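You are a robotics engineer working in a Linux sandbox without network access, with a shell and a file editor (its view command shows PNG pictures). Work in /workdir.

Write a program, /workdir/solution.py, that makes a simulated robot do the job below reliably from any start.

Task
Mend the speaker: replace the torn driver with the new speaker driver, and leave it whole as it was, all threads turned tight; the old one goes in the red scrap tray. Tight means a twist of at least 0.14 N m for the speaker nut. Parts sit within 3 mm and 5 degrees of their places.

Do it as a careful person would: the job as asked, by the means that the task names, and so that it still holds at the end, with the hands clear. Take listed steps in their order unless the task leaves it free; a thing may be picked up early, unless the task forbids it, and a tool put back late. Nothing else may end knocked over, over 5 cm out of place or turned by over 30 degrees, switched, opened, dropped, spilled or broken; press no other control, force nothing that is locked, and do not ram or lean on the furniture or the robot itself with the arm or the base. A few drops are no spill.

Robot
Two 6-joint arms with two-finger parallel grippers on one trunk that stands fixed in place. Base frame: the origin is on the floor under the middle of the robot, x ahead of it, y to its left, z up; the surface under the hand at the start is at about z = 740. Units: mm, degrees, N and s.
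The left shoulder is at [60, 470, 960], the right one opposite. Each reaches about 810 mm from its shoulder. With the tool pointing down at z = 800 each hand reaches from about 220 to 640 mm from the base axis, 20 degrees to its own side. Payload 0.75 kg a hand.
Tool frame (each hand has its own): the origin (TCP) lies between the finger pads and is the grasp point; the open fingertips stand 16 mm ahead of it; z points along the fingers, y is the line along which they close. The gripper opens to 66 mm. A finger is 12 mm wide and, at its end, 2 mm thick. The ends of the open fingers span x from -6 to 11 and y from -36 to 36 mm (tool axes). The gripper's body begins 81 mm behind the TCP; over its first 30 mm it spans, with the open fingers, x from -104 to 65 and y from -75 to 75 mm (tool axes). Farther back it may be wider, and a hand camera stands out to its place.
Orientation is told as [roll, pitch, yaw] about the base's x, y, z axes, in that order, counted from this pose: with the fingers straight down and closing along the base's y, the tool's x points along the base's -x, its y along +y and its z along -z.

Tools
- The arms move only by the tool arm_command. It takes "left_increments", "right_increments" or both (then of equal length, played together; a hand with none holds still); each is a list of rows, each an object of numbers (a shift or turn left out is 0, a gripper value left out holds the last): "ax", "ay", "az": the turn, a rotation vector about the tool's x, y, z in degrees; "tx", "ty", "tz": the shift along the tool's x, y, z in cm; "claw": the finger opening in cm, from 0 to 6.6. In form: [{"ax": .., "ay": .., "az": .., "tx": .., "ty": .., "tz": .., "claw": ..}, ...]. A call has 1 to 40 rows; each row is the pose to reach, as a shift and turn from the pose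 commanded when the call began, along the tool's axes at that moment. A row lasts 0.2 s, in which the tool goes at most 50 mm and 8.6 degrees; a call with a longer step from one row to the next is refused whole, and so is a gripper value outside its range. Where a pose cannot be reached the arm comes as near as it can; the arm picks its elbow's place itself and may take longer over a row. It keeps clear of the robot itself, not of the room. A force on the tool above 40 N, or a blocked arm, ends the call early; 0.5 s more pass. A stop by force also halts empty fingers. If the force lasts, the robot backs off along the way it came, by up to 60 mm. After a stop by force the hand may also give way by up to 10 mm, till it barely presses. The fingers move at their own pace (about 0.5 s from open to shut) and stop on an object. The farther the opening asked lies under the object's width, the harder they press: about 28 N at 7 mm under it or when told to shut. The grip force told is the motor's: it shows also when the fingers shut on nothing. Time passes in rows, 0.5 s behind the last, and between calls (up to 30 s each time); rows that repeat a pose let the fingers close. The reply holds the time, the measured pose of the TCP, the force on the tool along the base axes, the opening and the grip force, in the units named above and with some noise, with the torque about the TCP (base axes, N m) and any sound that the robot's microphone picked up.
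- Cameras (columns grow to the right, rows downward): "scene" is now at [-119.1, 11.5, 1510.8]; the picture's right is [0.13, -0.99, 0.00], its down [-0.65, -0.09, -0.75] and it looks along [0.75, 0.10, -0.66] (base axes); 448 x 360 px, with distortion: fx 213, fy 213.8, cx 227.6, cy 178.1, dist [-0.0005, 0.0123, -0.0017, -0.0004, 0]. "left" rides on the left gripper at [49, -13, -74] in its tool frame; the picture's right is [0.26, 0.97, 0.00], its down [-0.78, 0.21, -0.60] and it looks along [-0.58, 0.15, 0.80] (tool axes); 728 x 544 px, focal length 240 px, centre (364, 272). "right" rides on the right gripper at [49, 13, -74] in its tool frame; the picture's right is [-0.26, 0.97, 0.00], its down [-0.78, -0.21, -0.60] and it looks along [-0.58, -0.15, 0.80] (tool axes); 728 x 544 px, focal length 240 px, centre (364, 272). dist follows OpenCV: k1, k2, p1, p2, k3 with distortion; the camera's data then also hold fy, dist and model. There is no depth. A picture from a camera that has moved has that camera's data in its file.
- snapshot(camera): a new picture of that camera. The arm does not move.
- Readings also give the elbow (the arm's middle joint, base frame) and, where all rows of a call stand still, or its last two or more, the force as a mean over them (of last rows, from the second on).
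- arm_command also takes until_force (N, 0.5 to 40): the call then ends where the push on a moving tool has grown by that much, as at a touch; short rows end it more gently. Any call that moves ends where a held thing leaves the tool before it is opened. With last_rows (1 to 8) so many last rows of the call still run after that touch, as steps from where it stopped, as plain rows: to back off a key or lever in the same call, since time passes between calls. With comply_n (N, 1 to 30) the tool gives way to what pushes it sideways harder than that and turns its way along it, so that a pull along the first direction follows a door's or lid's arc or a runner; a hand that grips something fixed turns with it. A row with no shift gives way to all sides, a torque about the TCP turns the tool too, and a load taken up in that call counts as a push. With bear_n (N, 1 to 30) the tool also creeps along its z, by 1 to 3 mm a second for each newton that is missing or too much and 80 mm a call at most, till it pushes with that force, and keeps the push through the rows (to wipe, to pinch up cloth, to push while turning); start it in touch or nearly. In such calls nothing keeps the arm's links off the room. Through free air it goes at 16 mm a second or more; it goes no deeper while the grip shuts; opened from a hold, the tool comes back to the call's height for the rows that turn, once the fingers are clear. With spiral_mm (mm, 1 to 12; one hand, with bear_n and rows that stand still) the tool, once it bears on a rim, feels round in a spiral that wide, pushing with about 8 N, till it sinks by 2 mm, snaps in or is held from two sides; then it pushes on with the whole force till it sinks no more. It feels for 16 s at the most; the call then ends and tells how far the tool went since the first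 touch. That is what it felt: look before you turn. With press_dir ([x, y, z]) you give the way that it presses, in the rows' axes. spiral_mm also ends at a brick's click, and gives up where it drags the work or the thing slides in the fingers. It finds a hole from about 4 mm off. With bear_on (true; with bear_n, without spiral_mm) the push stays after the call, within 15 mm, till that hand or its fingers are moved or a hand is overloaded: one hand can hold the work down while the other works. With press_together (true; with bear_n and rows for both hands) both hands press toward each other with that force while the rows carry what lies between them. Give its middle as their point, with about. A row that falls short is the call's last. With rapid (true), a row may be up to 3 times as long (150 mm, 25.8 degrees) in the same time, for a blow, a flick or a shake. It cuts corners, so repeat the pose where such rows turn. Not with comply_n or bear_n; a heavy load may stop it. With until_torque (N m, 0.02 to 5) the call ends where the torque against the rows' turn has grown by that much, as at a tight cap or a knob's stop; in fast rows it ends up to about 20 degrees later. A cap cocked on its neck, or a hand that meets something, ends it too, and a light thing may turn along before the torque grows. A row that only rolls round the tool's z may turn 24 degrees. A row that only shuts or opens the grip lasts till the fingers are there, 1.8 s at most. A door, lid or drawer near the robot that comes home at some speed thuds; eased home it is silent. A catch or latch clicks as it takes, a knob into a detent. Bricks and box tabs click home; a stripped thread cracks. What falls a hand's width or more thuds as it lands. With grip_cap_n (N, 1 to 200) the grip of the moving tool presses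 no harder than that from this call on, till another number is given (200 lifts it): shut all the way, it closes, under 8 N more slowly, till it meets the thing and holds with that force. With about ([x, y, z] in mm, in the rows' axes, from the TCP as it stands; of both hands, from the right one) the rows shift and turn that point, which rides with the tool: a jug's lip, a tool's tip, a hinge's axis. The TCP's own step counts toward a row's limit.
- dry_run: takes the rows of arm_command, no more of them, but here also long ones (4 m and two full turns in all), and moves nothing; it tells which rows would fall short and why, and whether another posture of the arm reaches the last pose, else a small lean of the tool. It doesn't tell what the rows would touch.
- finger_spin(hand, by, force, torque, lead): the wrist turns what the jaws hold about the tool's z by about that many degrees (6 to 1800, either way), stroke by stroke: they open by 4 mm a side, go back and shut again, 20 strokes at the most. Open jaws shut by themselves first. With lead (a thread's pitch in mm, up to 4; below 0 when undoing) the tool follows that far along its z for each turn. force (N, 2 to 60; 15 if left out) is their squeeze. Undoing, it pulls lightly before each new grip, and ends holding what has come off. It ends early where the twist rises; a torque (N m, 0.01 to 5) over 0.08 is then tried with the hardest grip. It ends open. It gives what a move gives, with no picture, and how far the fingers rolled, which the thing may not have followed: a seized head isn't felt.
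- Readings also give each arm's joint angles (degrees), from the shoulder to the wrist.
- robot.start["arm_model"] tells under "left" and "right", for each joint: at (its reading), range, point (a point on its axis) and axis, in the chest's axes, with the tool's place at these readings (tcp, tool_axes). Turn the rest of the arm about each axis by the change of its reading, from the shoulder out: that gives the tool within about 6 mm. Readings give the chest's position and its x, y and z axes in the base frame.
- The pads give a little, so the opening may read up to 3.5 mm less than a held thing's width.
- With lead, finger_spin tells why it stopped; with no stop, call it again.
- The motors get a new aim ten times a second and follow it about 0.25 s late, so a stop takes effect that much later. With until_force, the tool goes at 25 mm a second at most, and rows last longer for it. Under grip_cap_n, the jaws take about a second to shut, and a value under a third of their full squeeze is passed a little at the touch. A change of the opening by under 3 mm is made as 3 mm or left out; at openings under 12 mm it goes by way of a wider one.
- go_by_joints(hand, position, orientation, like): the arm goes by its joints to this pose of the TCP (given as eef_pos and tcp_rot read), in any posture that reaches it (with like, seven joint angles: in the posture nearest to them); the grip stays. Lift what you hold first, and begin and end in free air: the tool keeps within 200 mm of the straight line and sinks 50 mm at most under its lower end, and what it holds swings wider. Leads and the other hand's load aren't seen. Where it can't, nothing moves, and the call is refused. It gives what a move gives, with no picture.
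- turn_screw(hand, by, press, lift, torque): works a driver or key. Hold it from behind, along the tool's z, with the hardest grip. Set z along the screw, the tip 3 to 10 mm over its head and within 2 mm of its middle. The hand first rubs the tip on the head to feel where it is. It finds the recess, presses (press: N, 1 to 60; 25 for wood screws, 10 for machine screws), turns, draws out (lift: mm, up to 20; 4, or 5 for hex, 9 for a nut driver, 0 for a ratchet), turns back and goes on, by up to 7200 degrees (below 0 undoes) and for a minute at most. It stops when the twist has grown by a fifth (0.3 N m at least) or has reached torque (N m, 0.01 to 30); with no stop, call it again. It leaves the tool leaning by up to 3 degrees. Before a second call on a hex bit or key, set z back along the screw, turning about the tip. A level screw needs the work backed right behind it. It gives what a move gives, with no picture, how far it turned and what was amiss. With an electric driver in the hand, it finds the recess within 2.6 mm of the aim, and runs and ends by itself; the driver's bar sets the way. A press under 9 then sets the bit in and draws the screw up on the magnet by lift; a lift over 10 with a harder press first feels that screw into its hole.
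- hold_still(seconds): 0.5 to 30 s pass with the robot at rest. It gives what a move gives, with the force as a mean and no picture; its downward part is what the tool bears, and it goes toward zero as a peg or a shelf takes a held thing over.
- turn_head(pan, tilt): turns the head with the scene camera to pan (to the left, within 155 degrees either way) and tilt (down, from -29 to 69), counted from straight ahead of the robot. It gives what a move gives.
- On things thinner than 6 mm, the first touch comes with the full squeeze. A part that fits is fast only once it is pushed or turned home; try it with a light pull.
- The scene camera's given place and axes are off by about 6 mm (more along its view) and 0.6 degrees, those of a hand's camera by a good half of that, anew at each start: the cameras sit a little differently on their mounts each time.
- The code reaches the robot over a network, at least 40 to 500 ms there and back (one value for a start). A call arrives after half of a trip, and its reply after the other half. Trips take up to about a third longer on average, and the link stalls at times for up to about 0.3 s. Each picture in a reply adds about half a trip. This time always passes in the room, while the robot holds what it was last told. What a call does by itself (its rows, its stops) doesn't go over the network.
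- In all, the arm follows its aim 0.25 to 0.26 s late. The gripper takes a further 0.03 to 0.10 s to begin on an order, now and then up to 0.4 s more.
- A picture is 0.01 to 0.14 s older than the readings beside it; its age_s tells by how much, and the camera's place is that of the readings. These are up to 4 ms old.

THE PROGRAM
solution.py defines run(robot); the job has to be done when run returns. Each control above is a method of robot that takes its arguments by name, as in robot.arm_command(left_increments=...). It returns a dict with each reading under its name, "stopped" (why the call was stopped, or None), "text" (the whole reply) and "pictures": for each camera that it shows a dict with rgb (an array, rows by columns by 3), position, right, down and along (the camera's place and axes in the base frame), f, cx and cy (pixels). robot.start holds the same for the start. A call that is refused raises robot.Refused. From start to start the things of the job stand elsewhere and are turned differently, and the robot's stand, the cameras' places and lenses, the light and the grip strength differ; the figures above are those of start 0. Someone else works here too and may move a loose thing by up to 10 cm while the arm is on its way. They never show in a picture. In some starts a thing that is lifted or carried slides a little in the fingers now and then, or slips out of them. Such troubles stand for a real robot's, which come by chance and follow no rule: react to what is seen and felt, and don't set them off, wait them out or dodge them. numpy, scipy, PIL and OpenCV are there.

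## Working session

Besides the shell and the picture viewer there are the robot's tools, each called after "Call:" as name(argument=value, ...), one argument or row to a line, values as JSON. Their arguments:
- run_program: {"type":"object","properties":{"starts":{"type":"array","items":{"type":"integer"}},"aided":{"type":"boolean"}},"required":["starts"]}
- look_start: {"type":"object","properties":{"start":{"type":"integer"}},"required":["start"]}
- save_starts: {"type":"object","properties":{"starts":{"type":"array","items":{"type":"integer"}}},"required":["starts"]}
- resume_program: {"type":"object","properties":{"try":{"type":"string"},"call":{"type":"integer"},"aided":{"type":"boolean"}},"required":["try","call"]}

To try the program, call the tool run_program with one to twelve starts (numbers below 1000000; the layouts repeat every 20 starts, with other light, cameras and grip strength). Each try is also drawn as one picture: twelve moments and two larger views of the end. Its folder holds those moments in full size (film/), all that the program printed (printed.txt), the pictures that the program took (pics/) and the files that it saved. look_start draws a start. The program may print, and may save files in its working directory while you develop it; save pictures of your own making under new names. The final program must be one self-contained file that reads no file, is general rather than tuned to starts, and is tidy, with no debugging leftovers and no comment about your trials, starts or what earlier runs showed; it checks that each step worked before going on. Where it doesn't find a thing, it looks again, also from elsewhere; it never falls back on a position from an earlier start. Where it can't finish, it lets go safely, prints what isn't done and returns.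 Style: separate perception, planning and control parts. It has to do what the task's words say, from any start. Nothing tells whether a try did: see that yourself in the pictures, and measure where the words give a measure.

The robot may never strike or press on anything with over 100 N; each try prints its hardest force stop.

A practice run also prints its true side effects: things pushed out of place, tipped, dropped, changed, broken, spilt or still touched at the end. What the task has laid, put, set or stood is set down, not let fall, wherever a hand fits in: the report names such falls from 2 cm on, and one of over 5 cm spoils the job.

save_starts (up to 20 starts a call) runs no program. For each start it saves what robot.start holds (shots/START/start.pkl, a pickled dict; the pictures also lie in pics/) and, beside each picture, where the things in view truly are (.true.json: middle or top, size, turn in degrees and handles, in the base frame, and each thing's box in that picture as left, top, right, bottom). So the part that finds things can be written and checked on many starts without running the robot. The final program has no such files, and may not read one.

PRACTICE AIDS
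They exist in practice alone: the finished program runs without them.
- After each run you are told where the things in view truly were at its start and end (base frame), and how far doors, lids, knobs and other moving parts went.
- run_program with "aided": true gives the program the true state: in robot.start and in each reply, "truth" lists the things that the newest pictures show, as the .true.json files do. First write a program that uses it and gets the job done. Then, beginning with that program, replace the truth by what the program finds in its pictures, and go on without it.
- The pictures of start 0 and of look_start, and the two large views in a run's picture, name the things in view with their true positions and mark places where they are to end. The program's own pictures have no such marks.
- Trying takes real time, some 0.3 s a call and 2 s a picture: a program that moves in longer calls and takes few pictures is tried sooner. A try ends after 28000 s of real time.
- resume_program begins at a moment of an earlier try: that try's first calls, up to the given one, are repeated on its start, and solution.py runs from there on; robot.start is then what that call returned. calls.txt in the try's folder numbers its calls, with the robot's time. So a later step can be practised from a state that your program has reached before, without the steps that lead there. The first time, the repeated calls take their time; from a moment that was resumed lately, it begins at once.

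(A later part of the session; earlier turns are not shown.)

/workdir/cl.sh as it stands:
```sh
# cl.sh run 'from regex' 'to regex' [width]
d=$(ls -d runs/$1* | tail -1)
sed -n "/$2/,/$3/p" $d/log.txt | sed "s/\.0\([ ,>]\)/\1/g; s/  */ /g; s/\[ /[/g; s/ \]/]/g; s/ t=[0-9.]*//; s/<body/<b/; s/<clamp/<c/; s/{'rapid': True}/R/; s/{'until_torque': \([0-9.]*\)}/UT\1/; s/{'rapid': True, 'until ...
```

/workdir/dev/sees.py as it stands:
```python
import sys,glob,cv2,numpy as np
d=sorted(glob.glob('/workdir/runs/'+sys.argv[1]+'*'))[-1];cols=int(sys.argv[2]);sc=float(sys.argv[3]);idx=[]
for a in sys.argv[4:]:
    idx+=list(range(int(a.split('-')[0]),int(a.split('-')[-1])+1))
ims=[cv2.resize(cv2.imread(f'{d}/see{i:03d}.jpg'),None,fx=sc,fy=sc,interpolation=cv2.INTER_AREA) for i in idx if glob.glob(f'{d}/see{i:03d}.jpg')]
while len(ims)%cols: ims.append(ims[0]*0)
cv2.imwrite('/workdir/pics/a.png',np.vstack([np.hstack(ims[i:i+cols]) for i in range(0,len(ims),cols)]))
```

View /workdir/pics/a.png

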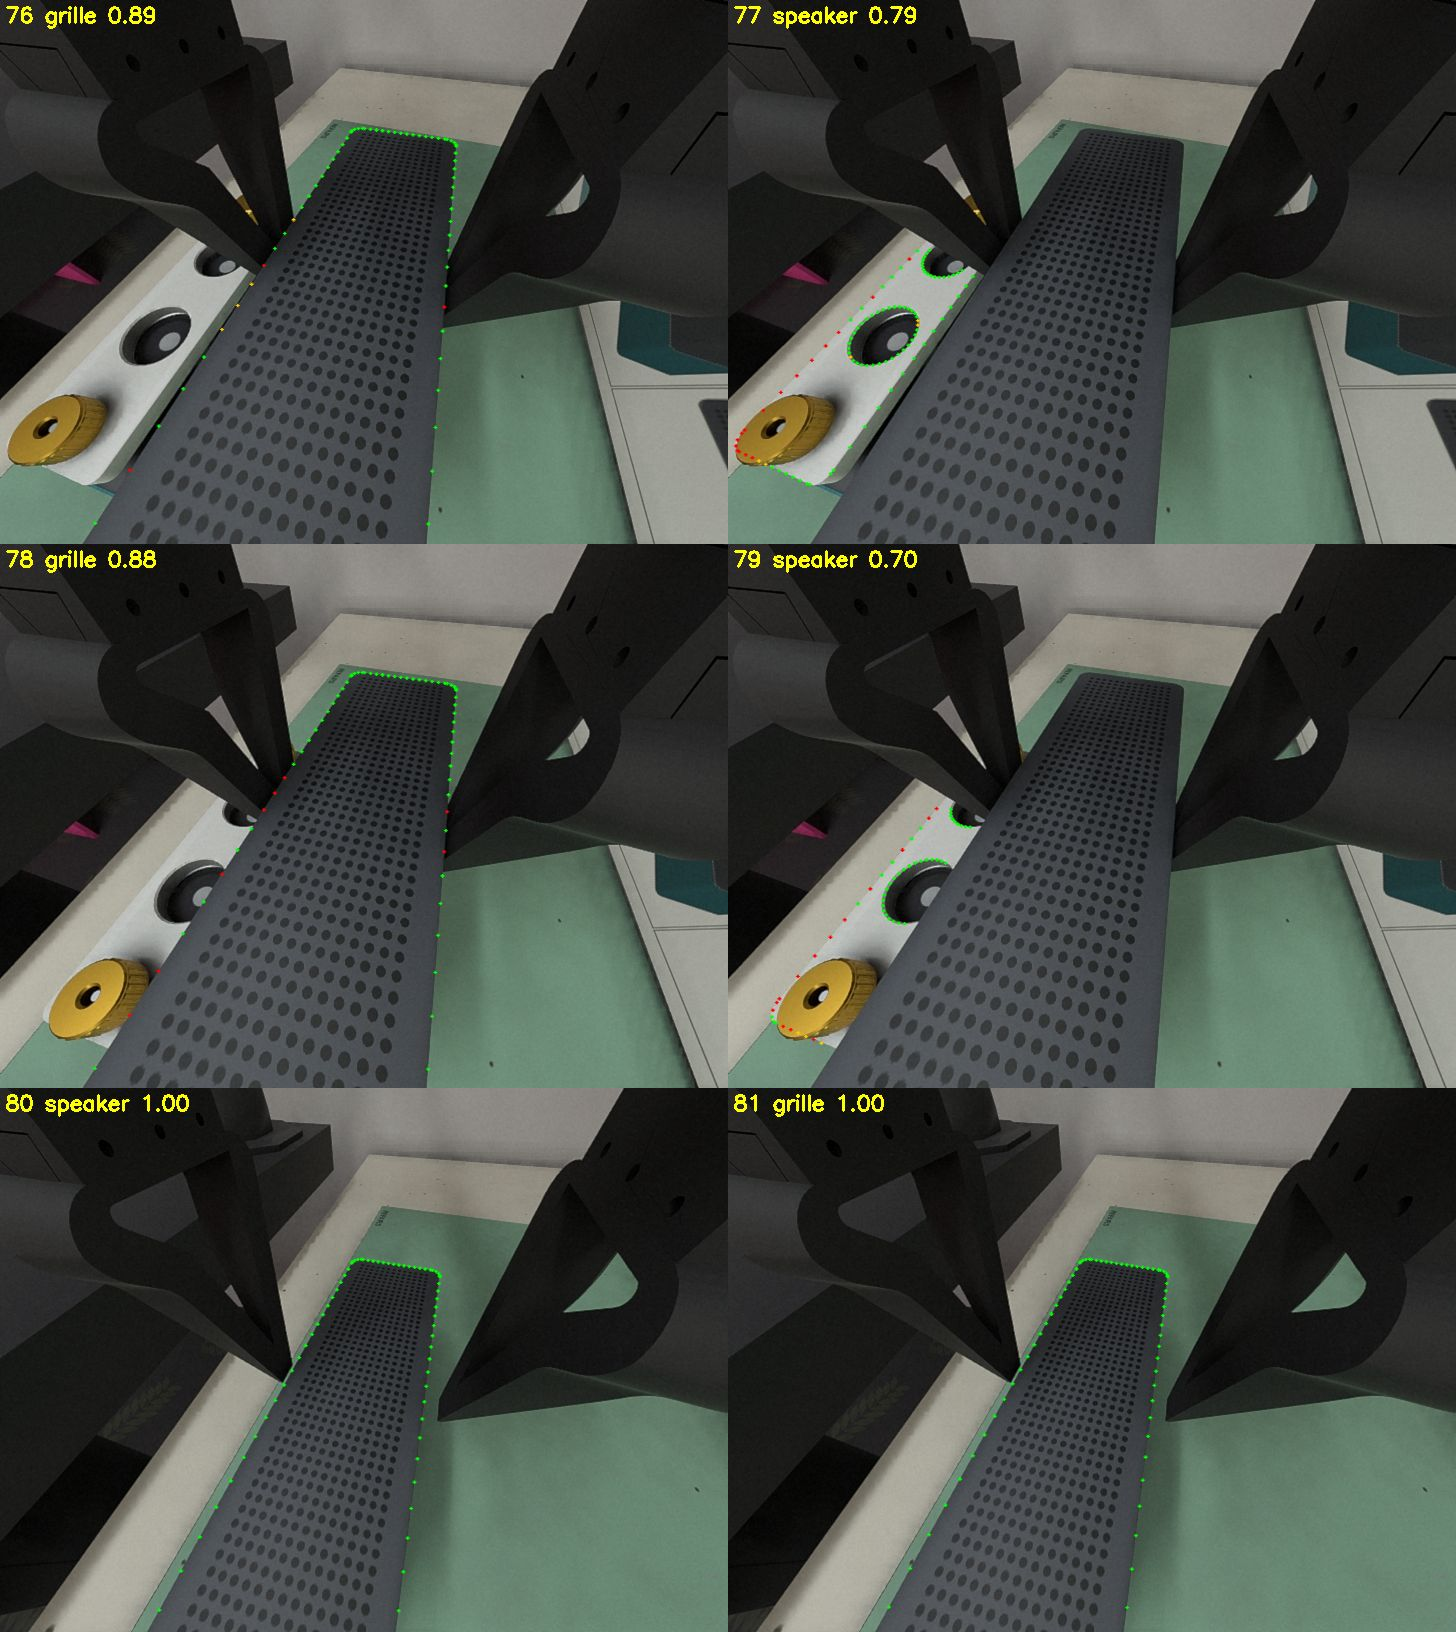

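```bash
cd /workdir && sh cl.sh 033_start63 'STEP 2' 'STEP 3' 230 | cut -c1-230 | head -70
```

```text
==== STEP 2 taking the grille off call 42 real 134 cpu 15
 l #43 n=31 p=[358.1 66.4 914.5] q6=129 lag=[-0.5 -0.7 0.5 0.5 -0.1 0.1] F=[4.1 -4.5 -0.9] T=[0.05 -0.04 -0.07] w=65.8 g=0.1 <b 352 94 789 y-91 t0> <grille 352 94 817 y-91 t0>
SEE 12 l speaker n=92 share=0.98 step [-0.4 -1.2 0.2 -0.5 0.4 -0.2] surprise 1
 l #45 n=3 p=[358.6 97.2 864.3] q6=120 lag=[-0.4 0.6 0.8 0.3 -0.5 -0.6] F=[0.5 -1.6 1.7] T=[0.07 0.03 -0.02] w=65.8 g=0.1 <b 352 94 789 y-91 t0> <grille 352 94 817 y-91 t0>
SEE 13 l speaker n=78 share=0.92 step [0.8 -0.3 0.3 -0.4 0. 0.] surprise 2
 l #47 n=19 p=[356.5 100.4 862.] q6=120 lag=[-0.2 -0. -0.1 0.3 0.1 -0.1] F=[1.2 -0.6 0.2] T=[0.04 0.07 0.04] w=65.8 g=0 <b 352 94 789 y-91 t0> <grille 352 94 817 y-91 t0>
 l #48 n=19 p=[356.6 101.4 862.8] q6=120 lag=[-0. 0.1 -0.2 -0. -0.1 -0.1] F=[1. -1.6 0.3] T=[0.02 0.04 -0.05] w=65.8 g=0 <b 352 94 789 y-91 t0> <grille 352 94 817 y-91 t0>
 r #49 n=19 p=[354.5 -75.9 877.6] q6=-100 lag=[0.8 0.5 -1.1 0.2 -0.2 0.4] F=[-2.3 -3. 1.6] T=[0.02 0.09 -0.02] w=66 g=0 <b 352 94 789 y-91 t0> <grille 352 94 817 y-91 t0>
SEE 14 r speaker n=89 share=0.82 step [17.2 2.7 22.4 6.1 2.8 -4.4] surprise 26
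 r #51 n=9 p=[353.5 -26.8 822.1] q6=-137 lag=[0.6 0.5 -0.1 1.2 -0.1 -0.5] F=[-1.2 -3.3 3.] T=[0.01 0.06 0.04] w=66 g=0.1 <b 352 94 789 y-91 t0> <grille 352 94 817 y-91 t0>
SEE 15 r speaker n=40 share=0.82 step [-16.4 2.3 -8.1 -2. 2. 1.4] surprise 35
 r #53 n=19 p=[355.2 -25.8 823.6] q6=-138 lag=[0.4 -0.3 0.2 -0. 0. 0.] F=[-0.9 -1.4 0.] T=[0.08 -0.02 0.07] w=66 g=0.1 <b 352 94 789 y-91 t0> <grille 352 94 817 y-91 t0>
 r #54 n=19 p=[351.9 -24.3 824.] q6=-138 lag=[0. -0.2 0.2 0.4 -0. -0.] F=[0.9 1.1 -1.7] T=[-0.02 -0.08 -0.05] w=66 g=0.1 <b 352 94 789 y-91 t0> <grille 352 94 817 y-91 t0>
 r #55 n=11 p=[361.5 31.5 771.3] q6=-136 lag=[1.4 0.4 -0.9 -0.4 0.3 1.1] F=[-4.2 -10.8 3.1] T=[0.02 -0.08 0.34] w=66 g=0.1 <b 354 137 789 y-95 t0> <grille 354 137 817 y-95 t0>
 r #56 n=2 p=[362.3 31.2 770.8] q6=-135 lag=[1.4 0.3 -0.8 -0.4 0.5 0.3] F=[-3.1 -10.2 3.2] T=[0.02 0.07 0.11] w=0 g=25.5 <b 354 139 789 y-95 t0> <grille 354 139 817 y-95 t0>
 r #57 n=3 p=[359.7 32.2 765.6] q6=-136 lag=[0.9 1.1 0.2 -1.1 0. 0.4] F=[-1.1 -7. 9.9] T=[0.03 0.03 0.04] w=0 g=25.8 <b 354 139 789 y-95 t0> <grille 354 139 817 y-95 t0>
 r #58 n=3 p=[358.6 32.8 766.6] q6=-135 lag=[1. -0.2 -0.5 0.4 0.6 -0.5] F=[-1.6 -7.6 1.6] T=[-0.19 -0.03 0.02] w=0 g=25.6 <b 354 140 789 y-95 t0> <grille 354 140 817 y-95 t0>
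 r #59 n=2 p=[357.8 34.6 768.3] q6=-135 lag=[0.8 -0.1 -0.4 -0.1 0.5 0.3] F=[-3. -7.2 1.] T=[-0.09 -0.01 0.1] w=66 g=0 <b 354 140 789 y-95 t0> <grille 354 140 817 y-95 t0>
 r #60 n=13 p=[351.4 -63.5 866.5] q6=-133 lag=[-0.4 -0.6 0.2 -0.6 0.5 0.5] F=[3.3 3.3 -3.8] T=[-0.03 -0.05 -0.07] w=66 g=0 <b 354 140 789 y-95 t0> <grille 354 140 817 y-95 t0>
TROUBLE the fingers did not get the speaker 
 l #61 n=2 p=[354.3 94.5 863.9] q6=120 lag=[0. 0. 0. 0. 0. 0.] F=[0.7 -1.8 -1.1] T=[-0.03 -0.05 0.05] w=65.8 g=0.1 <b 354 140 789 y-95 t0> <grille 354 140 817 y-95 t0>
 l #62 n=3 p=[352.6 96.5 892.9] q6=123 lag=[0. -0.6 -0.6 -0.1 0. 0.3] F=[0.5 0.5 -3.8] T=[-0.06 -0.05 -0.02] w=65.8 g=0 <b 354 140 789 y-95 t0> <grille 354 140 817 y-95 t0>
 r #63 n=2 p=[351.9 -63.5 867.4] q6=-133 lag=[-0. 0. -0. -0.5 0.1 0.1] F=[2.4 1.7 -1.9] T=[-0.02 0.02 0.] w=66 g=0 <b 354 140 789 y-95 t0> <grille 354 140 817 y-95 t0>
 r #64 n=3 p=[351.5 -65.5 897.3] q6=-125 lag=[0. -0.4 -0.9 -0.9 0.2 0.7] F=[-0.2 0.5 -2.8] T=[0.03 -0.06 0.] w=66 g=0 <b 354 140 789 y-95 t0> <grille 354 140 817 y-95 t0>
 r #65 n=23 p=[338. -469.8 998.8] q6=-7 lag=[0.6 -0.2 -1. -1.5 0.8 1.8] F=[0.3 -0.2 -2.6] T=[0.03 -0.11 0.01] w=66 g=0 <b 354 140 789 y-95 t0> <grille 354 140 817 y-95 t0>
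 l #66 n=2 p=[352. 64.1 912.3] q6=129 lag=[0. 0.7 -0.2 0.1 -0.2 -0.3] F=[-3.8 4.7 -0.1] T=[-0.02 -0.06 -0.04] w=65.8 g=0 <b 354 140 789 y-95 t0> <grille 354 140 817 y-95 t0>
SEE 16 l speaker n=75 share=0.93 step [1.4 46.1 0.4 -0.3 0.2 -3.6] surprise 214
TROUBLE the speaker has been moved 
 l #68 n=3 p=[356.2 109.6 915.8] q6=118 lag=[-0.3 -0.6 0.6 0.2 -0.1 -0.7] F=[4.7 -5.8 -0.4] T=[0.04 0.06 0.02] w=65.8 g=0.1 <b 354 140 789 y-95 t0> <grille 354 140 817 y-95 t0>
SEE 17 l speaker n=92 share=0.99 step [-0.2 -0.1 -0.1 -0.2 0.2 -0.1] surprise 0
 l #70 n=3 p=[358.6 140.5 863.5] q6=108 lag=[-0.2 0.7 0.4 -0.1 -0.1 -0.2] F=[0.5 0. 2.] T=[0.03 0.07 -0.05] w=65.8 g=0 <b 354 140 789 y-95 t0> <grille 354 140 817 y-95 t0>
SEE 18 l speaker n=77 share=0.95 step [0.2 -0.4 -0.3 -0.3 -0. -0.] surprise 1
 l #72 n=19 p=[357.1 141.7 864.3] q6=108 lag=[0.1 0.1 0. -0.2 -0.1 0.1] F=[1.8 -0.8 -0.8] T=[0.03 0.03 0.01] w=65.8 g=0 <b 354 140 789 y-95 t0> <grille 354 140 817 y-95 t0>
 r #73 n=20 p=[347.7 -33.9 878.8] q6=-95 lag=[1. 0.3 -0.4 1.5 0.4 -1.1] F=[-2.4 -3.7 2.3] T=[0.01 0.06 0.03] w=66 g=0.1 <b 354 140 789 y-95 t0> <grille 354 140 817 y-95 t0>
SEE 19 r speaker n=110 share=0.86 step [0. 2.7 -1.4 -0.2 0. -1.] surprise 11
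 r #75 n=8 p=[351. 18.3 819.4] q6=-133 lag=[0.9 0.4 -0.3 0.6 0.5 -0.6] F=[-2. -4.7 3.2] T=[0.04 0.06 0.07] w=66 g=0.1 <b 354 140 789 y-95 t0> <grille 354 140 817 y-95 t0>
SEE 20 r speaker n=40 share=0.82 step [-12. 3.2 -1.9 -0.9 1.1 1.1] surprise 37
 r #77 n=20 p=[349.4 21.8 821.] q6=-133 lag=[0.2 -0.5 0.4 0.3 0.7 -0.1] F=[-1.8 0.1 -0.1] T=[-0.04 -0.05 -0.06] w=66 g=0 <b 354 140 789 y-95 t0> <grille 354 140 817 y-95 t0>
 r #78 n=19 p=[345.9 23.3 824.4] q6=-134 lag=[0. -0.1 0. -0.1 0.1 0.3] F=[-0.9 -0.7 -0.7] T=[0.09 0.01 0.05] w=66 g=0.1 <b 354 140 789 y-95 t0> <grille 354 140 817 y-95 t0>
 r #79 n=11 p=[357.3 80.2 770.4] q6=-126 lag=[1.1 0.3 -0.7 1. 0.2 -0.5] F=[-3.8 -11.3 3.] T=[0. 0.02 0.26] w=66 g=0.1 <b 359 186 789 y-100 t0> <grille 359 186 817 y-100 t0>
 r #80 n=2 p=[358.3 81. 770.7] q6=-126 lag=[1.1 0.2 -0.3 1.1 0.2 -0.8] F=[-4. -10.2 3.4] T=[-0.08 -0.06 -0.01] w=0 g=25.1 <b 358 189 789 y-100 t0> <grille 358 189 817 y-100 t0>
 r #81 n=3 p=[358.5 81.5 769.7] q6=-126 lag=[1.1 1.5 0.6 -0.1 -0.6 -0.3] F=[-0.5 -5.9 10.] T=[0.05 0.05 0.] w=0 g=24.8 <b 358 189 789 y-100 t0> <grille 358 189 817 y-100 t0>
 r #82 n=3 p=[358.9 82.1 770.8] q6=-126 lag=[1.1 0.1 -0.2 0.5 0.3 -0.3] F=[-1.8 -7. 3.] T=[-0.09 0. -0.01] w=0 g=25.2 <b 358 190 789 y-100 t0> <grille 358 190 817 y-100 t0>
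 r #83 n=2 p=[352.8 86. 771.4] q6=-126 lag=[0.5 0. 0. 0.8 0.1 -0.6] F=[-2.5 -3.7 1.2] T=[0.01 -0.04 -0.02] w=65.8 g=0 <b 358 191 789 y-100 t0> <grille 358 191 817 y-100 t0>
 r #84 n=13 p=[341.9 -15. 866.] q6=-130 lag=[-0.4 -0.7 0.3 -1. 0.3 0.6] F=[2.6 4. -3.1] T=[-0.08 -0.08 -0.08] w=65.8 g=0.1 <b 358 191 789 y-100 t0> <grille 358 191 817 y-100 t0>
TROUBLE the fingers did not get the speaker 
 l #85 n=2 p=[357. 140.8 865.1] q6=108 lag=[-0. 0. -0. 0. 0. -0.] F=[-0.2 -0.5 0.1] T=[-0.08 -0.07 0.05] w=65.8 g=0 <b 358 191 789 y-100 t0> <grille 358 191 817 y-100 t0>
 l #86 n=3 p=[356.5 142.2 894.1] q6=112 lag=[0. -0.7 -0.5 -0. 0.3 -0.1] F=[-0.2 -0.1 -2.6] T=[-0.01 -0.06 0.02] w=65.8 g=0 <b 358 191 789 y-100 t0> <grille 358 191 817 y-100 t0>
 r #87 n=2 p=[342. -15.4 866.6] q6=-130 lag=[-0. 0. -0. -0.4 0.1 0.2] F=[-0.4 0.4 -1.8] T=[0.03 0.01 0.01] w=65.8 g=0.1 <b 358 191 789 y-100 t0> <grille 358 191 817 y-100 t0>
 r #88 n=3 p=[341.3 -16.3 896.] q6=-121 lag=[0.3 -0.6 -0.6 -0.8 -0.1 0.7] F=[0.7 -0.3 -3.6] T=[0.04 0. 0.05] w=65.8 g=0 <b 358 191 789 y-100 t0> <grille 358 191 817 y-100 t0>
 r #89 n=22 p=[338.4 -469.3 995.1] q6=-6 lag=[0.4 0.2 -0.6 -1.4 0.2 1.6] F=[-3.3 1.5 -1.5] T=[0.02 -0.08 0.05] w=65.8 g=0.1 <b 358 191 789 y-100 t0> <grille 358 191 817 y-100 t0>
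 l #90 n=2 p=[350.9 111.6 910.6] q6=118 lag=[-0. 0.7 -0.6 -0. 0.4 -0.] F=[-3.6 4.2 0.1] T=[-0.03 -0.02 -0.04] w=65.8 g=0 <b 358 191 789 y-100 t0> <grille 358 191 817 y-100 t0>
SEE 21 l speaker n=72 share=0.94 step [4.7 50.1 0.3 -0.2 0.3 -4.8] surprise 255
TROUBLE the speaker has been moved 
 l #92 n=33 p=[366.9 212.4 915.4] q6=-59 lag=[-0.4 -0.5 0.3 -0.2 0.3 -0.4] F=[3. -3. -0.9] T=[-0.04 -0.04 0.06] w=65.8 g=0.1 <b 358 191 789 y-100 t0> <grille 358 191 817 y-100 t0>
SEE 22 l speaker n=92 share=1.00 step [0.3 2.4 0.1 0.7 -0.3 0.1] surprise 3
 l #94 n=3 p=[359.5 181.7 861.5] q6=-55 lag=[0. 0.5 -0.1 -0.3 0.2 0.2] F=[-2.4 3.5 -0.1] T=[0.01 0.05 -0.02] w=65.8 g=0.1 <b 358 191 789 y-100 t0> <grille 358 191 817 y-100 t0>
SEE 23 l speaker n=62 share=1.00 step [-0.2 0.3 0.1 0. -0. -0.] surprise 0
 l #96 n=19 p=[360.6 183.3 863.5] q6=-55 lag=[-0.1 0.1 -0.1 -0. 0.5 -0.] F=[1.6 -2.1 -0.5] T=[0.07 0.04 0.] w=65.8 g=0 <b 358 191 789 y-100 t0> <grille 358 191 817 y-100 t0>
 l #97 n=19 p=[360.8 183.5 863.4] q6=-55 lag=[-0. -0.1 0.2 -0. 0. -0.1] F=[2.9 -2.4 0.2] T=[0.03 0.07 0.05] w=65.8 g=0 <b 358 191 789 y-100 t0> <grille 358 191 817 y-100 t0>
 l #98 n=35 p=[360.9 184.6 798.6] q6=-55 lag=[0. -0.2 0.2 0.1 -0.2 -0.2] F=[1.7 -1.1 -0.3] T=[0. -0.03 0.] w=65.8 g=0.2 <b 358 191 789 y-100 t0> <grille 358 191 817 y-100 t0>
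 l #99 n=2 p=[360.5 184.8 798.6] q6=-55 lag=[0. -0. 0. -0.1 -0.1 0.] F=[2.5 -2.2 0.3] T=[-0.11 0.2 -0.01] w=55.7 g=33.1 <b 358 191 789 y-100 t0> <grille 358 191 817 y-100 t0>
SEE 24 l speaker n=59 share=0.64 held [-0.1 0.3 0.1 -0.4 -0. 0.1]
 l #101 n=23 p=[360. 184.7 813.7] q6=-55 lag=[0. -0.7 -0.6 -0.2 -0.1 -0.1] F=[1.1 -0.9 -8.4] T=[0.05 0.04 0.04] w=55.7 g=33.1 <b 357 191 804 y-99 t0> <grille 357 191 832 y-99 t0>
 l #102 n=9 p=[353.5 89.3 816.1] q6=-36 lag=[-0.1 0.1 -0.2 0.2 -0.2 -0.1] F=[0.5 0.5 -4.9] T=[0.06 0.06 -0.04] w=55.7 g=33.2 <b 352 95 807 y-89 t0> <grille 352 95 834 y-89 t0>
SEE 25 l speaker n=59 share=0.90 held [-0.2 -0.1 0. 0.1 -0. -0.]
 l #104 n=8 p=[355.9 90.5 799.] q6=-36 lag=[-0.4 0.1 -0.1 0.2 -0.3 -0.6] F=[0.2 -1.7 -1.4] T=[0.37 0.15 0.03] w=55.7 g=32.7 <b 355 97 790 y-89 t0> <grille 354 97 817 y-89 t0>
 l #105 n=3 p=[356. 90.5 798.6] q6=-36 lag=[-0.3 1.3 0.5 0.1 -0.2 -0.5] F=[0.1 -0.5 9.5] T=[-0.02 0.31 0.06] w=55.7 g=32.7 <b 355 97 789 y-89 t0> <grille 354 97 817 y-89 t0>
 l #106 n=2 p=[354.2 94.2 794.5] q6=-37 lag=[0.1 -0.3 -0.3 0.1 -0.3 0.1] F=[1.1 -0.1 -1.4] T=[0.01 0.01 -0.01] w=65.8 g=0 <b 355 97 789 y-89 t0> <grille 355 97 817 y-89 t0>
 l #107 n=9 p=[353.1 95.8 861.] q6=-36 lag=[0. -0.9 -0.4 0.2 -0. -0.1] F=[1. -0.6 -3.7] T=[-0.07 -0.05 0.02] w=65.8 g=0.1 <b 355 97 789 y-89 t0> <grille 355 97 817 y-89 t0>
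```

```bash
cd /workdir && sh cl.sh 033_start69 'STEP 0' 'xxx' 330 | grep -B12 -A22 "TROUBLE the left hand was stopped" | sed 's/lag=\[[^]]*\]//; s/T=\[[^]]*\]//'; echo ======; sh cl.sh 033_start78 'STEP 0' 'xxx' 330 | grep -B10 -A32 "TROUBLE the clamp plate slipped" | sed 's/lag=\[[^]]*\]//; s/T=\[[^]]*\]//'
```

```text
SEE 10 r speaker n=94 share=0.91 step [3.9 1.5 -1.6 0.7 -0.2 -0.7] surprise 4
 r #36 n=7 p=[358.4 -28.3 820.7] q6=-130  F=[-2.2 -3.2 2.9]  w=65.9 g=0 <b 364 85 789 y-89 t0> <grille 364 85 817 y-89 t0>
SEE 11 r speaker n=40 share=0.80 step [-1.7 1.3 -0.9 0.4 0.2 0.2] surprise 3
 r #38 n=19 p=[358.8 -29.3 822.5] q6=-130  F=[0.6 1.9 -2.3]  w=65.9 g=0.1 <b 364 85 789 y-89 t0> <grille 364 85 817 y-89 t0>
 r #39 n=19 p=[353.9 -29.6 824.2] q6=-130  F=[2. 0.5 -1.7]  w=65.9 g=0 <b 364 85 789 y-89 t0> <grille 364 85 817 y-89 t0>
 r #40 n=11 p=[356.1 36.5 777.] q6=-127  F=[-2.4 -3.8 2.7]  w=65.9 g=0 <b 364 85 789 y-89 t0> <grille 364 85 817 y-89 t0>
 r #41 n=2 p=[355.1 37.3 777.1] q6=-127  F=[-2.5 -7.6 5.1]  w=55.9 g=32.5 <b 365 86 789 y-89 t0> <grille 364 86 817 y-89 t0>
 r #42 n=3 p=[355.1 37.3 776.9] q6=-128  F=[-1.1 -2.9 12.2]  w=55.9 g=32.9 <b 364 86 789 y-89 t0> <grille 364 86 817 y-89 t0>
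 l #43 n=30 p=[360.8 86.4 852.6] q6=115  F=[-2.1 1.6 5.]  w=65.9 g=0.8 stopped in row 14 (left hand): the force on the tool passed its limit at 45 N  <b 365 86 789 y-89 t0> <grille 365 86 817 y-89 t0>
 r #44 n=3 p=[355.2 37. 777.2] q6=-128  F=[0.3 -1.4 -7.6]  w=55.9 g=33 <b 365 86 789 y-89 t0> <grille 365 86 817 y-89 t0>
 r #45 n=2 p=[356.8 40.2 784.3] q6=-128  F=[-0.9 0.6 -3.]  w=65.9 g=0 <b 365 86 789 y-89 t0> <grille 365 86 817 y-89 t0>
 r #46 n=12 p=[354. -67.6 866.6] q6=-126  F=[3. 3.2 -3.9]  w=65.9 g=0 <b 365 86 789 y-89 t0> <grille 365 86 817 y-89 t0>
TROUBLE the left hand was stopped 
 l #47 n=2 p=[361.2 86. 852.9] q6=115  F=[0.2 1. 2.6]  w=65.9 g=0.5 <b 365 86 789 y-89 t0> <grille 365 86 817 y-89 t0>
 l #48 n=3 p=[360.4 87.7 880.4] q6=118  F=[0.6 0.1 -2.4]  w=65.9 g=0.1 <b 365 86 789 y-89 t0> <grille 365 86 817 y-89 t0>
 r #49 n=2 p=[354.3 -67.7 867.1] q6=-126  F=[1.5 0.9 -1.]  w=65.9 g=0 <b 365 86 789 y-89 t0> <grille 365 86 817 y-89 t0>
 r #50 n=3 p=[352. -68.3 896.5] q6=-118  F=[-0.4 -0.1 -4.1]  w=65.9 g=0.2 <b 365 86 789 y-89 t0> <grille 365 86 817 y-89 t0>
 r #51 n=23 p=[334.1 -468.9 998.] q6=0  F=[-1.1 0.4 -1.7]  w=65.9 g=0.1 <b 365 86 789 y-89 t0> <grille 365 86 817 y-89 t0>
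 l #52 n=2 p=[351.5 63.6 907.3] q6=127  F=[-3.4 3.5 -0.4]  w=65.9 g=0 <b 365 86 789 y-89 t0> <grille 365 86 817 y-89 t0>
SEE 12 l speaker n=92 share=0.99 step [1.3 0.1 0.1 -0.1 0. 0.2] surprise 0
 l #54 n=3 p=[357.3 88.5 864.7] q6=119  F=[-0.2 -1. 1.8]  w=65.9 g=0.1 <b 365 86 789 y-89 t0> <grille 365 86 817 y-89 t0>
SEE 13 l speaker n=92 share=0.99 step [-0.7 0.2 -0.1 -0.1 0.1 0.1] surprise 1
 l #56 n=19 p=[356.6 86.9 864.3] q6=119  F=[0.7 -0.9 -0.3]  w=65.9 g=0.1 <b 365 86 789 y-89 t0> <grille 365 86 817 y-89 t0>
 l #57 n=19 p=[356.4 88.7 864.2] q6=119  F=[1. -1.1 -1.]  w=65.9 g=0 <b 365 86 789 y-89 t0> <grille 365 86 817 y-89 t0>
 l #58 n=19 p=[355.8 89.2 863.5] q6=118  F=[2.1 -1.8 -0.2]  w=65.9 g=0.1 <b 365 86 789 y-89 t0> <grille 365 86 817 y-89 t0>
 r #59 n=19 p=[361.1 -87.1 882.2] q6=-100  F=[-3.2 -4. 1.3]  w=65.9 g=0 <b 365 86 789 y-89 t0> <grille 365 86 817 y-89 t0>
SEE 14 r speaker n=108 share=0.95 step [0.4 1.5 0.1 0.4 -0.1 0.] surprise 1
 r #61 n=7 p=[360.5 -31.8 822.5] q6=-129  F=[-3. -3.3 2.8]  w=65.9 g=0.1 <b 365 86 789 y-89 t0> <grille 365 86 817 y-89 t0>
SEE 15 r speaker n=40 share=0.75 step [-0.5 0.7 -0. 0.3 0.2 0.1] surprise 1
 r #63 n=20 p=[360.6 -30.3 824.] q6=-130  F=[-0.3 -1.2 -1.4]  w=65.9 g=0.1 <b 365 86 789 y-89 t0> <grille 365 86 817 y-89 t0>
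 r #64 n=19 p=[356.6 -28.4 827.] q6=-130  F=[2.6 2.3 -1.]  w=65.9 g=0 <b 365 86 789 y-89 t0> <grille 365 86 817 y-89 t0>
 r #65 n=19 p=[356.3 -30.1 826.] q6=-130  F=[1.8 1.5 -0.4]  w=65.9 g=0.1 <b 365 86 789 y-89 t0> <grille 365 86 817 y-89 t0>
 r #66 n=11 p=[353.5 33.8 776.9] q6=-128  F=[-2.9 -3.6 2.4]  w=65.9 g=0.1 <b 365 86 789 y-89 t0> <grille 365 86 817 y-89 t0>
 r #67 n=2 p=[354.2 34. 776.9] q6=-128  F=[-0.4 -5.5 4.]  w=55.9 g=32.2 <b 364 86 789 y-89 t0> <grille 364 86 817 y-89 t0>
 r #68 n=3 p=[354.3 34.1 776.7] q6=-128  F=[-2.4 -6.3 15.3]  w=55.9 g=33.7 <b 364 86 789 y-89 t0> <grille 364 86 817 y-89 t0>
======
 l #265 n=13 p=[391.9 285.7 835.3] q6=117  F=[1.3 -0.8 1.4]  w=65.9 g=0 <b 347 92 789 y-86 t0> <c 388 318 754 y-90 t0>
SEE 48 l clamp plate n=183 share=1.00 step [-2.4 -0.4 -2.1 0.2 0.2 -0.1] surprise 3
 l #267 n=3 p=[391.7 314.6 784.1] q6=113  F=[0.9 -0.7 1.6]  w=61.8 g=0.2 <b 347 92 789 y-86 t0> <c 388 318 754 y-90 t0>
SEE 49 l clamp plate n=206 share=0.96 step [0.1 0.4 -1.2 0.2 0.1 -0.1] surprise 2
 l #269 n=19 p=[389.6 317.5 784.1] q6=113  F=[0.4 0.6 0.2]  w=61.8 g=0.1 <b 347 92 789 y-86 t0> <c 388 318 754 y-90 t0>
 l #270 n=23 p=[389.5 318.4 767.7] q6=114  F=[-0.2 0.9 -0.3]  w=61.8 g=0.1 <b 347 92 789 y-86 t0> <c 388 318 754 y-90 t0>
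 l #271 n=2 p=[389.9 317.9 767.8] q6=114  F=[0.6 -0.2 0.8]  w=45.1 g=33.1 <b 347 92 789 y-86 t0> <c 388 318 755 y-90 t0>
SEE 50 l clamp plate n=184 share=0.98 held [-0.6 0. 0.3 0.1 -0.2 -0.2]
 l #273 n=23 p=[388.7 317.3 780.3] q6=114  F=[0.2 -0.1 -1.2]  w=45.1 g=32.7 <b 347 92 789 y-86 t0> <c 386 317 767 y-90 t0>
 l #274 n=15 p=[445.1 100.5 849.1] q6=137  F=[-3.2 2.6 -1.2]  w=0 g=25.8 stopped in row 15 (left hand): the held thing left the tool <b 347 92 789 y-86 t0> <c 464 100 792 y-87 t27>
TROUBLE the clamp plate slipped out of the fingers 
 l #275 n=2 p=[444.7 100.8 849.2] q6=137  F=[-2.7 3.1 -1.]  w=38.1 g=0 <b 347 92 789 y-86 t0> <c 464 100 792 y-87 t27>
 l #276 n=3 p=[442.8 102.6 874.3] q6=137  F=[0.6 -0.7 -2.1]  w=38.1 g=0 <b 347 92 789 y-86 t0> <c 464 100 792 y-87 t27>
 l #277 n=26 p=[421.5 120.2 917.4] q6=-1  F=[6. -5.3 0.2]  w=65.9 g=0 <b 347 92 789 y-86 t0> <c 464 100 792 y-87 t27>
SEE 51 l clamp plate n=153 share=0.41 step [47.5 0. -1.9 0.3 -0.1 -21.4] surprise 5
 l #279 n=2 p=[419.3 122.9 953.8] q6=-1  F=[1.2 -0.8 -3.4]  w=65.9 g=0 <b 347 92 789 y-86 t0> <c 464 100 792 y-87 t27>
SEE 52 l clamp plate n=149 share=0.46 step [42.6 4.8 0.5 0.1 -0.1 -17.8] surprise 3
 l #281 n=1 p=[418.1 122.7 954.9] q6=-1  F=[-5.2 5.5 -1.6]  w=65.9 g=0 <b 347 92 789 y-86 t0> <c 464 100 792 y-87 t27>
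SEE 53 l clamp plate n=148 share=0.39 step [41. -1.2 0.4 0.2 -0.2 -17.8] surprise 3
 l #283 n=16 p=[339.6 469.6 1002.3] q6=-2  F=[4.8 -0.9 1.2]  w=65.9 g=0.1 <b 347 92 789 y-86 t0> <c 464 100 792 y-87 t27>
SPOT clamp plate [(array([497., 102.]), 71, 145, 0.72), (array([621., 354.]), 20, 196, 0.53), (array([478., 43.]), 71, 172, 0.47), (array([537., 162.]), 54, 169, 0.37), (array([690., 379.]), 19, 196, 0.38)]
 l #286 n=16 p=[439.2 153.1 907.5] q6=-0  F=[-4.1 4.2 0.7]  w=65.9 g=0.1 <b 347 92 789 y-86 t0> <c 464 100 792 y-87 t27>
SEE 54 l clamp plate n=143 share=0.49 step [1.3 -9.6 -7.6 0.6 0.6 -1.1] surprise 8
 l #288 n=15 p=[340. 468. 1000.5] q6=-2  F=[1.4 -0.2 -0.6]  w=65.9 g=0 <b 347 92 789 y-86 t0> <c 464 100 792 y-87 t27>
SPOT clamp plate [(array([495., 96.]), 72, 147, 0.78), (array([621., 351.]), 21, 196, 0.51), (array([478., 41.]), 71, 179, 0.47), (array([693., 378.]), 20, 196, 0.39), (array([530., 144.]), 46, 168, 0.36)]
 l #291 n=16 p=[437.4 148.2 911.4] q6=-1  F=[-5.2 4.4 -1.6]  w=65.9 g=0 <b 347 92 789 y-86 t0> <c 464 100 792 y-87 t27>
SEE 55 l clamp plate n=147 share=0.45 step [1.1 -1.5 -5.2 0.4 0.3 -1.8] surprise 3
 l #293 n=16 p=[338.4 470.3 1002.3] q6=-2  F=[0.5 0.2 -3.2]  w=65.9 g=0 <b 347 92 789 y-86 t0> <c 464 100 792 y-87 t27>
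SPOT clamp plate [(array([495., 101.]), 70, 136, 0.74), (array([619., 353.]), 19, 197, 0.52), (array([529., 149.]), 38, 146, 0.36), (array([476., 45.]), 70, 164, 0.43), (array([515., 76.]), 11, 193, 0.31)]
 l #296 n=16 p=[441.6 150.8 912.3] q6=-1  F=[-5.3 3.8 -0.1]  w=65.9 g=0.1 <b 347 92 789 y-86 t0> <c 464 100 792 y-87 t27>
SEE 56 l clamp plate n=137 share=0.47 step [2.3 -8.9 -8.6 0.6 0.4 1.4] surprise 10
 l #298 n=16 p=[338.6 469.5 1001.] q6=-2  F=[1.7 -0.1 -2.]  w=65.9 g=0.1 <b 347 92 789 y-86 t0> <c 464 100 792 y-87 t27>
SPOT clamp plate [(array([493., 98.]), 70, 129, 0.75), (array([617., 349.]), 19, 196, 0.54), (array([474., 41.]), 70, 172, 0.46), (array([528., 147.]), 40, 147, 0.29), (array([690., 376.]), 19, 196, 0.39)]
 l #301 n=16 p=[437.9 149.2 909.6] q6=-1  F=[-4. 3.9 -0.1]  w=65.9 g=0.1 <b 347 92 789 y-86 t0> <c 464 100 792 y-87 t27>
SEE 57 l clamp plate n=141 share=0.51 step [4.2 -3.8 -5.7 0.5 0.4 0.6] surprise 4
 l #303 n=14 p=[303.8 417.7 957.5] q6=-2  F=[3.9 -1.4 0.1]  w=65.9 g=0.1 <b 347 92 789 y-86 t0> <c 464 100 792 y-87 t27>
SEE 58 l clamp plate n=214 share=0.08 step [-66.4 -22.5 0.9 0. 0.1 -2.] surprise 6
 l #305 n=12 p=[298.9 155.1 951.5] q6=-1  F=[-3. 4.1 -1.5]  w=65.9 g=0.1 <b 347 92 789 y-86 t0> <c 464 100 792 y-87 t27>
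SEE 59 l clamp plate n=70 share=0.19 step [53.7 8.6 -0.1 0.1 0. 54.1] surprise 11
 l #307 n=14 p=[437.5 418.7 951.3] q6=-1  F=[-6. 0.6 -1.1]  w=65.9 g=0 <b 347 92 789 y-86 t0> <c 464 100 792 y-87 t27>
SEE 60 l clamp plate n=232 share=0.03 step [-1.4 -1. 0.3 0. -0. -18.3] surprise 1
 l #309 n=12 p=[443.1 151.9 954.2] q6=-1  F=[-6.5 5.3 -1.7]  w=65.9 g=0.1 <b 347 92 789 y-86 t0> <c 464 100 792 y-87 t27>
SEE 61 l clamp plate n=101 share=0.58 step [37.9 -55.9 7.9 -0.4 -0.7 -10.] surprise 10
```

```bash
cd /workdir && python3 dev/sees.py 033_start63 2 1 14-15 19-20; grep -A1 "^SEE.* r " runs/033_start63/log.txt | cut -c1-200; sed -n '/STEP 2/,/TROUBLE/p' runs/033_start69/log.txt | cut -c1-200 | head -30
```

```text
SEE 14 r speaker n=89 share=0.82 step [17.2  2.7 22.4  6.1  2.8 -4.4] surprise 26
    at [354.8  89.1 750. ] 88.4 off [ 2.8 -0.5  0.1 -9.2 -1.8  5.3] err [ 2.8 -4.9] -0.6
--
SEE 15 r speaker n=40 share=0.82 step [-16.4   2.3  -8.1  -2.    2.    1.4] surprise 35
  r #53 t=155.8 n=19 p=[355.2 -25.8 823.6] q6=-138 lag=[ 0.4 -0.3  0.2 -0.   0.   0. ] F=[-0.9 -1.4  0. ] T=[ 0.08 -0.02  0.07] w=66.0 g=0.1   <body 352.0 94.0 789.0 y-91.0 t0> <grille 352.0 94.0 817.
--
SEE 19 r speaker n=110 share=0.86 step [ 0.   2.7 -1.4 -0.2  0.  -1. ] surprise 11
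    at [356.2 136.4 750. ] 84.6 off [ 2.3 -0.5 -0.2 -9.3 -0.8  4.6] err [ 2.2 -3.6] -0.4
--
SEE 20 r speaker n=40 share=0.82 step [-12.    3.2  -1.9  -0.9   1.1   1.1] surprise 37
  r #77 t=214.8 n=20 p=[349.4  21.8 821. ] q6=-133 lag=[ 0.2 -0.5  0.4  0.3  0.7 -0.1] F=[-1.8  0.1 -0.1] T=[-0.04 -0.05 -0.06] w=66.0 g=0.0   <body 354.0 140.0 789.0 y-95.0 t0> <grille 354.0 140.0 81
--
SEE 29 r speaker n=104 share=0.80 step [ 0.1 -1.9 -4.6 -0.9 -0.3 -0.4] surprise 7
    at [354.9  92.8 750. ] 89.8 off [ 2.2 -0.5 -0.3 -8.5 -0.3  3.9] err [-0.1 -4.2] -1.2
--
SEE 30 r speaker n=41 share=0.85 step [-7.3  3.4 -0.4 -0.5  1.   0.5] surprise 24
    at [353.7  91.  750. ] 89.6 off [ 1.5 -0.6  0.8 -6.1 -0.1  1.2] err [-1.3 -6. ] -1.4
==== STEP 2 taking the grille off call 26 real 100 cpu 13
  l #27 t=78.2 n=31 p=[357.   61.2 915.9] q6=126 lag=[-0.4 -0.6  0.4 -0.4 -0.   0.8] F=[ 3.7 -5.2 -1.3] T=[ 0.02 -0.05 -0.08] w=65.9 g=0.1   <body 364.0 85.0 789.0 y-89.0 t0> <grille 364.0 85.0 817.0 
SEE 8 l speaker n=92 share=0.96 step [ 2.  -2.7  0.7 -0.5 -0.1  0.2] surprise 2
    at [356.3  89.2 750. ] 90.6 off [ 0.3 -0.   0.7 -2.   2.   2.5] err [-7.7  4.2] -0.4
  l #29 t=80.3 n=3 p=[354.6  89.7 866.7] q6=118 lag=[-0.6  1.   0.4 -0.7 -0.   0.1] F=[ 0.5 -1.3  1.8] T=[ 0.01 -0.01  0.02] w=65.9 g=0.1   <body 364.0 85.0 789.0 y-89.0 t0> <grille 364.0 85.0 817.0 y
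SEE 9 l speaker n=92 share=0.98 step [-0.6  0.6 -0.2 -0.2  0.1  0. ] surprise 2
    at [357.2  88.3 750. ] 90.5 off [ 0.3  0.3  0.  -2.1  2.4  2.6] err [-6.8  3.3] -0.5
  l #31 t=85.6 n=20 p=[357.8  92.4 864.2] q6=118 lag=[ 0.2  0.   0.1 -0.7  0.   1. ] F=[-1.7  0.3  0.1] T=[ 0.01  0.05 -0.01] w=65.9 g=0.0   <body 364.0 85.0 789.0 y-89.0 t0> <grille 364.0 85.0 817.0 
    settle [-0.6  0.9 -1.2  0.5  0.   0.4]
  l #32 t=90.1 n=19 p=[355.5  92.2 863.3] q6=118 lag=[-0.2  0.1 -0.1 -0.3  0.1  0.2] F=[-1.3  1.4 -0.8] T=[-0.05 -0.04  0.03] w=65.9 g=0.1   <body 364.0 85.0 789.0 y-89.0 t0> <grille 364.0 85.0 817.0 
    settle [ 1.7  1.2 -0.3  0.2 -0.   0.2]
  l #33 t=94.6 n=19 p=[356.5  91.9 862.6] q6=119 lag=[-0.2 -0.2  0.2 -0.  -0.1  0.1] F=[ 0.4 -1.3 -0.5] T=[ 0.01  0.02 -0.03] w=65.9 g=0.0   <body 364.0 85.0 789.0 y-89.0 t0> <grille 364.0 85.0 817.0 
    settle [ 0.7  1.5  0.4 -0.  -0.   0.3]
  r #34 t=99.1 n=19 p=[357.4 -81.6 879.1] q6=-99 lag=[ 0.5  0.6 -0.9  0.9 -0.  -0.3] F=[-1.8 -2.7  1.6] T=[-0.02  0.06  0.04] w=65.9 g=0.1   <body 364.0 85.0 789.0 y-89.0 t0> <grille 364.0 85.0 817.0 
SEE 10 r speaker n=94 share=0.91 step [ 3.9  1.5 -1.6  0.7 -0.2 -0.7] surprise 4
    at [355.4  87.  750. ] 90.1 off [ 1.1 -0.3  0.4 -1.8  0.9 -0.7] err [-8.6  2. ] -0.9
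  r #36 t=102.1 n=7 p=[358.4 -28.3 820.7] q6=-130 lag=[ 0.5  0.3  0.2  1.1  0.4 -0.7] F=[-2.2 -3.2  2.9] T=[-0.02  0.02  0.01] w=65.9 g=0.0   <body 364.0 85.0 789.0 y-89.0 t0> <grille 364.0 85.0 817.0
SEE 11 r speaker n=40 share=0.80 step [-1.7  1.3 -0.9  0.4  0.2  0.2] surprise 3
    at [354.1  84.9 750. ] 90.0 off [ 1.  -0.8  1.2 -1.4  0.8 -1.1] err [-9.9 -0.1] -1.0
  r #38 t=107.2 n=19 p=[358.8 -29.3 822.5] q6=-130 lag=[ 0.3 -0.5  0.5 -0.1  0.3  0.1] F=[ 0.6  1.9 -2.3] T=[ 0.08 -0.01  0.03] w=65.9 g=0.1   <body 364.0 85.0 789.0 y-89.0 t0> <grille 364.0 85.0 817.
    settle [-4.6  0.7  2.4  0.2  0.1  0.5]
  r #39 t=111.7 n=19 p=[353.9 -29.6 824.2] q6=-130 lag=[ 0.   0.1 -0.1  0.3  0.1 -0.1] F=[ 2.   0.5 -1.7] T=[-0.01 -0.02  0.05] w=65.9 g=0.0   <body 364.0 85.0 789.0 y-89.0 t0> <grille 364.0 85.0 817.
    settle [ 0.3  1.   0.7  0.3  0.  -0. ]
  r #40 t=114.8 n=11 p=[356.1  36.5 777. ] q6=-127 lag=[ 0.5  0.4  0.2  0.7 -0.1 -0.8] F=[-2.4 -3.8  2.7] T=[0.06 0.02 0.06] w=65.9 g=0.0   <body 364.0 85.0 789.0 y-89.0 t0> <grille 364.0 85.0 817.0 y
  r #41 t=116.0 n=2 p=[355.1  37.3 777.1] q6=-127 lag=[ 0.4  0.4  0.2  0.6 -0.2 -0.6] F=[-2.5 -7.6  5.1] T=[0.39 0.32 0.36] w=55.9 g=32.5   <body 365.0 86.0 789.0 y-89.0 t0> <grille 364.0 86.0 817.0 y
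  r #42 t=117.3 n=3 p=[355.1  37.3 776.9] q6=-128 lag=[ 0.4  1.7  0.9 -0.5 -1.1  0.1] F=[-1.1 -2.9 12.2] T=[0.44 0.39 0.6 ] w=55.9 g=32.9   <body 364.0 86.0 789.0 y-89.0 t0> <grille 364.0 86.0 817.0 y
  l #43 t=120.8 n=30 p=[360.8  86.4 852.6] q6=115 lag=[0. 0. 0. 0. 0. 0.] F=[-2.1  1.6  5. ] T=[ 0.01  0.15 -0.08] w=65.9 g=0.8  stopped in row 14 (left hand): the force on the tool passed its limit a
  r #44 t=122.1 n=3 p=[355.2  37.  777.2] q6=-128 lag=[ 0.  -1.3 -0.8  0.6  0.9  0.1] F=[ 0.3 -1.4 -7.6] T=[0.13 0.05 0.07] w=55.9 g=33.0   <body 365.0 86.0 789.0 y-89.0 t0> <grille 365.0 86.0 817.0 y
  r #45 t=123.3 n=2 p=[356.8  40.2 784.3] q6=-128 lag=[ 0.  -0.9 -0.4  0.7  0.6 -0.3] F=[-0.9  0.6 -3. ] T=[-0.08 -0.09 -0.01] w=65.9 g=0.0   <body 365.0 86.0 789.0 y-89.0 t0> <grille 365.0 86.0 817.0
  r #46 t=126.5 n=12 p=[354.  -67.6 866.6] q6=-126 lag=[-0.3 -0.7  0.2 -0.8 -0.   0.6] F=[ 3.   3.2 -3.9] T=[-0.02 -0.05 -0.05] w=65.9 g=0.0   <body 365.0 86.0 789.0 y-89.0 t0> <grille 365.0 86.0 817.
```

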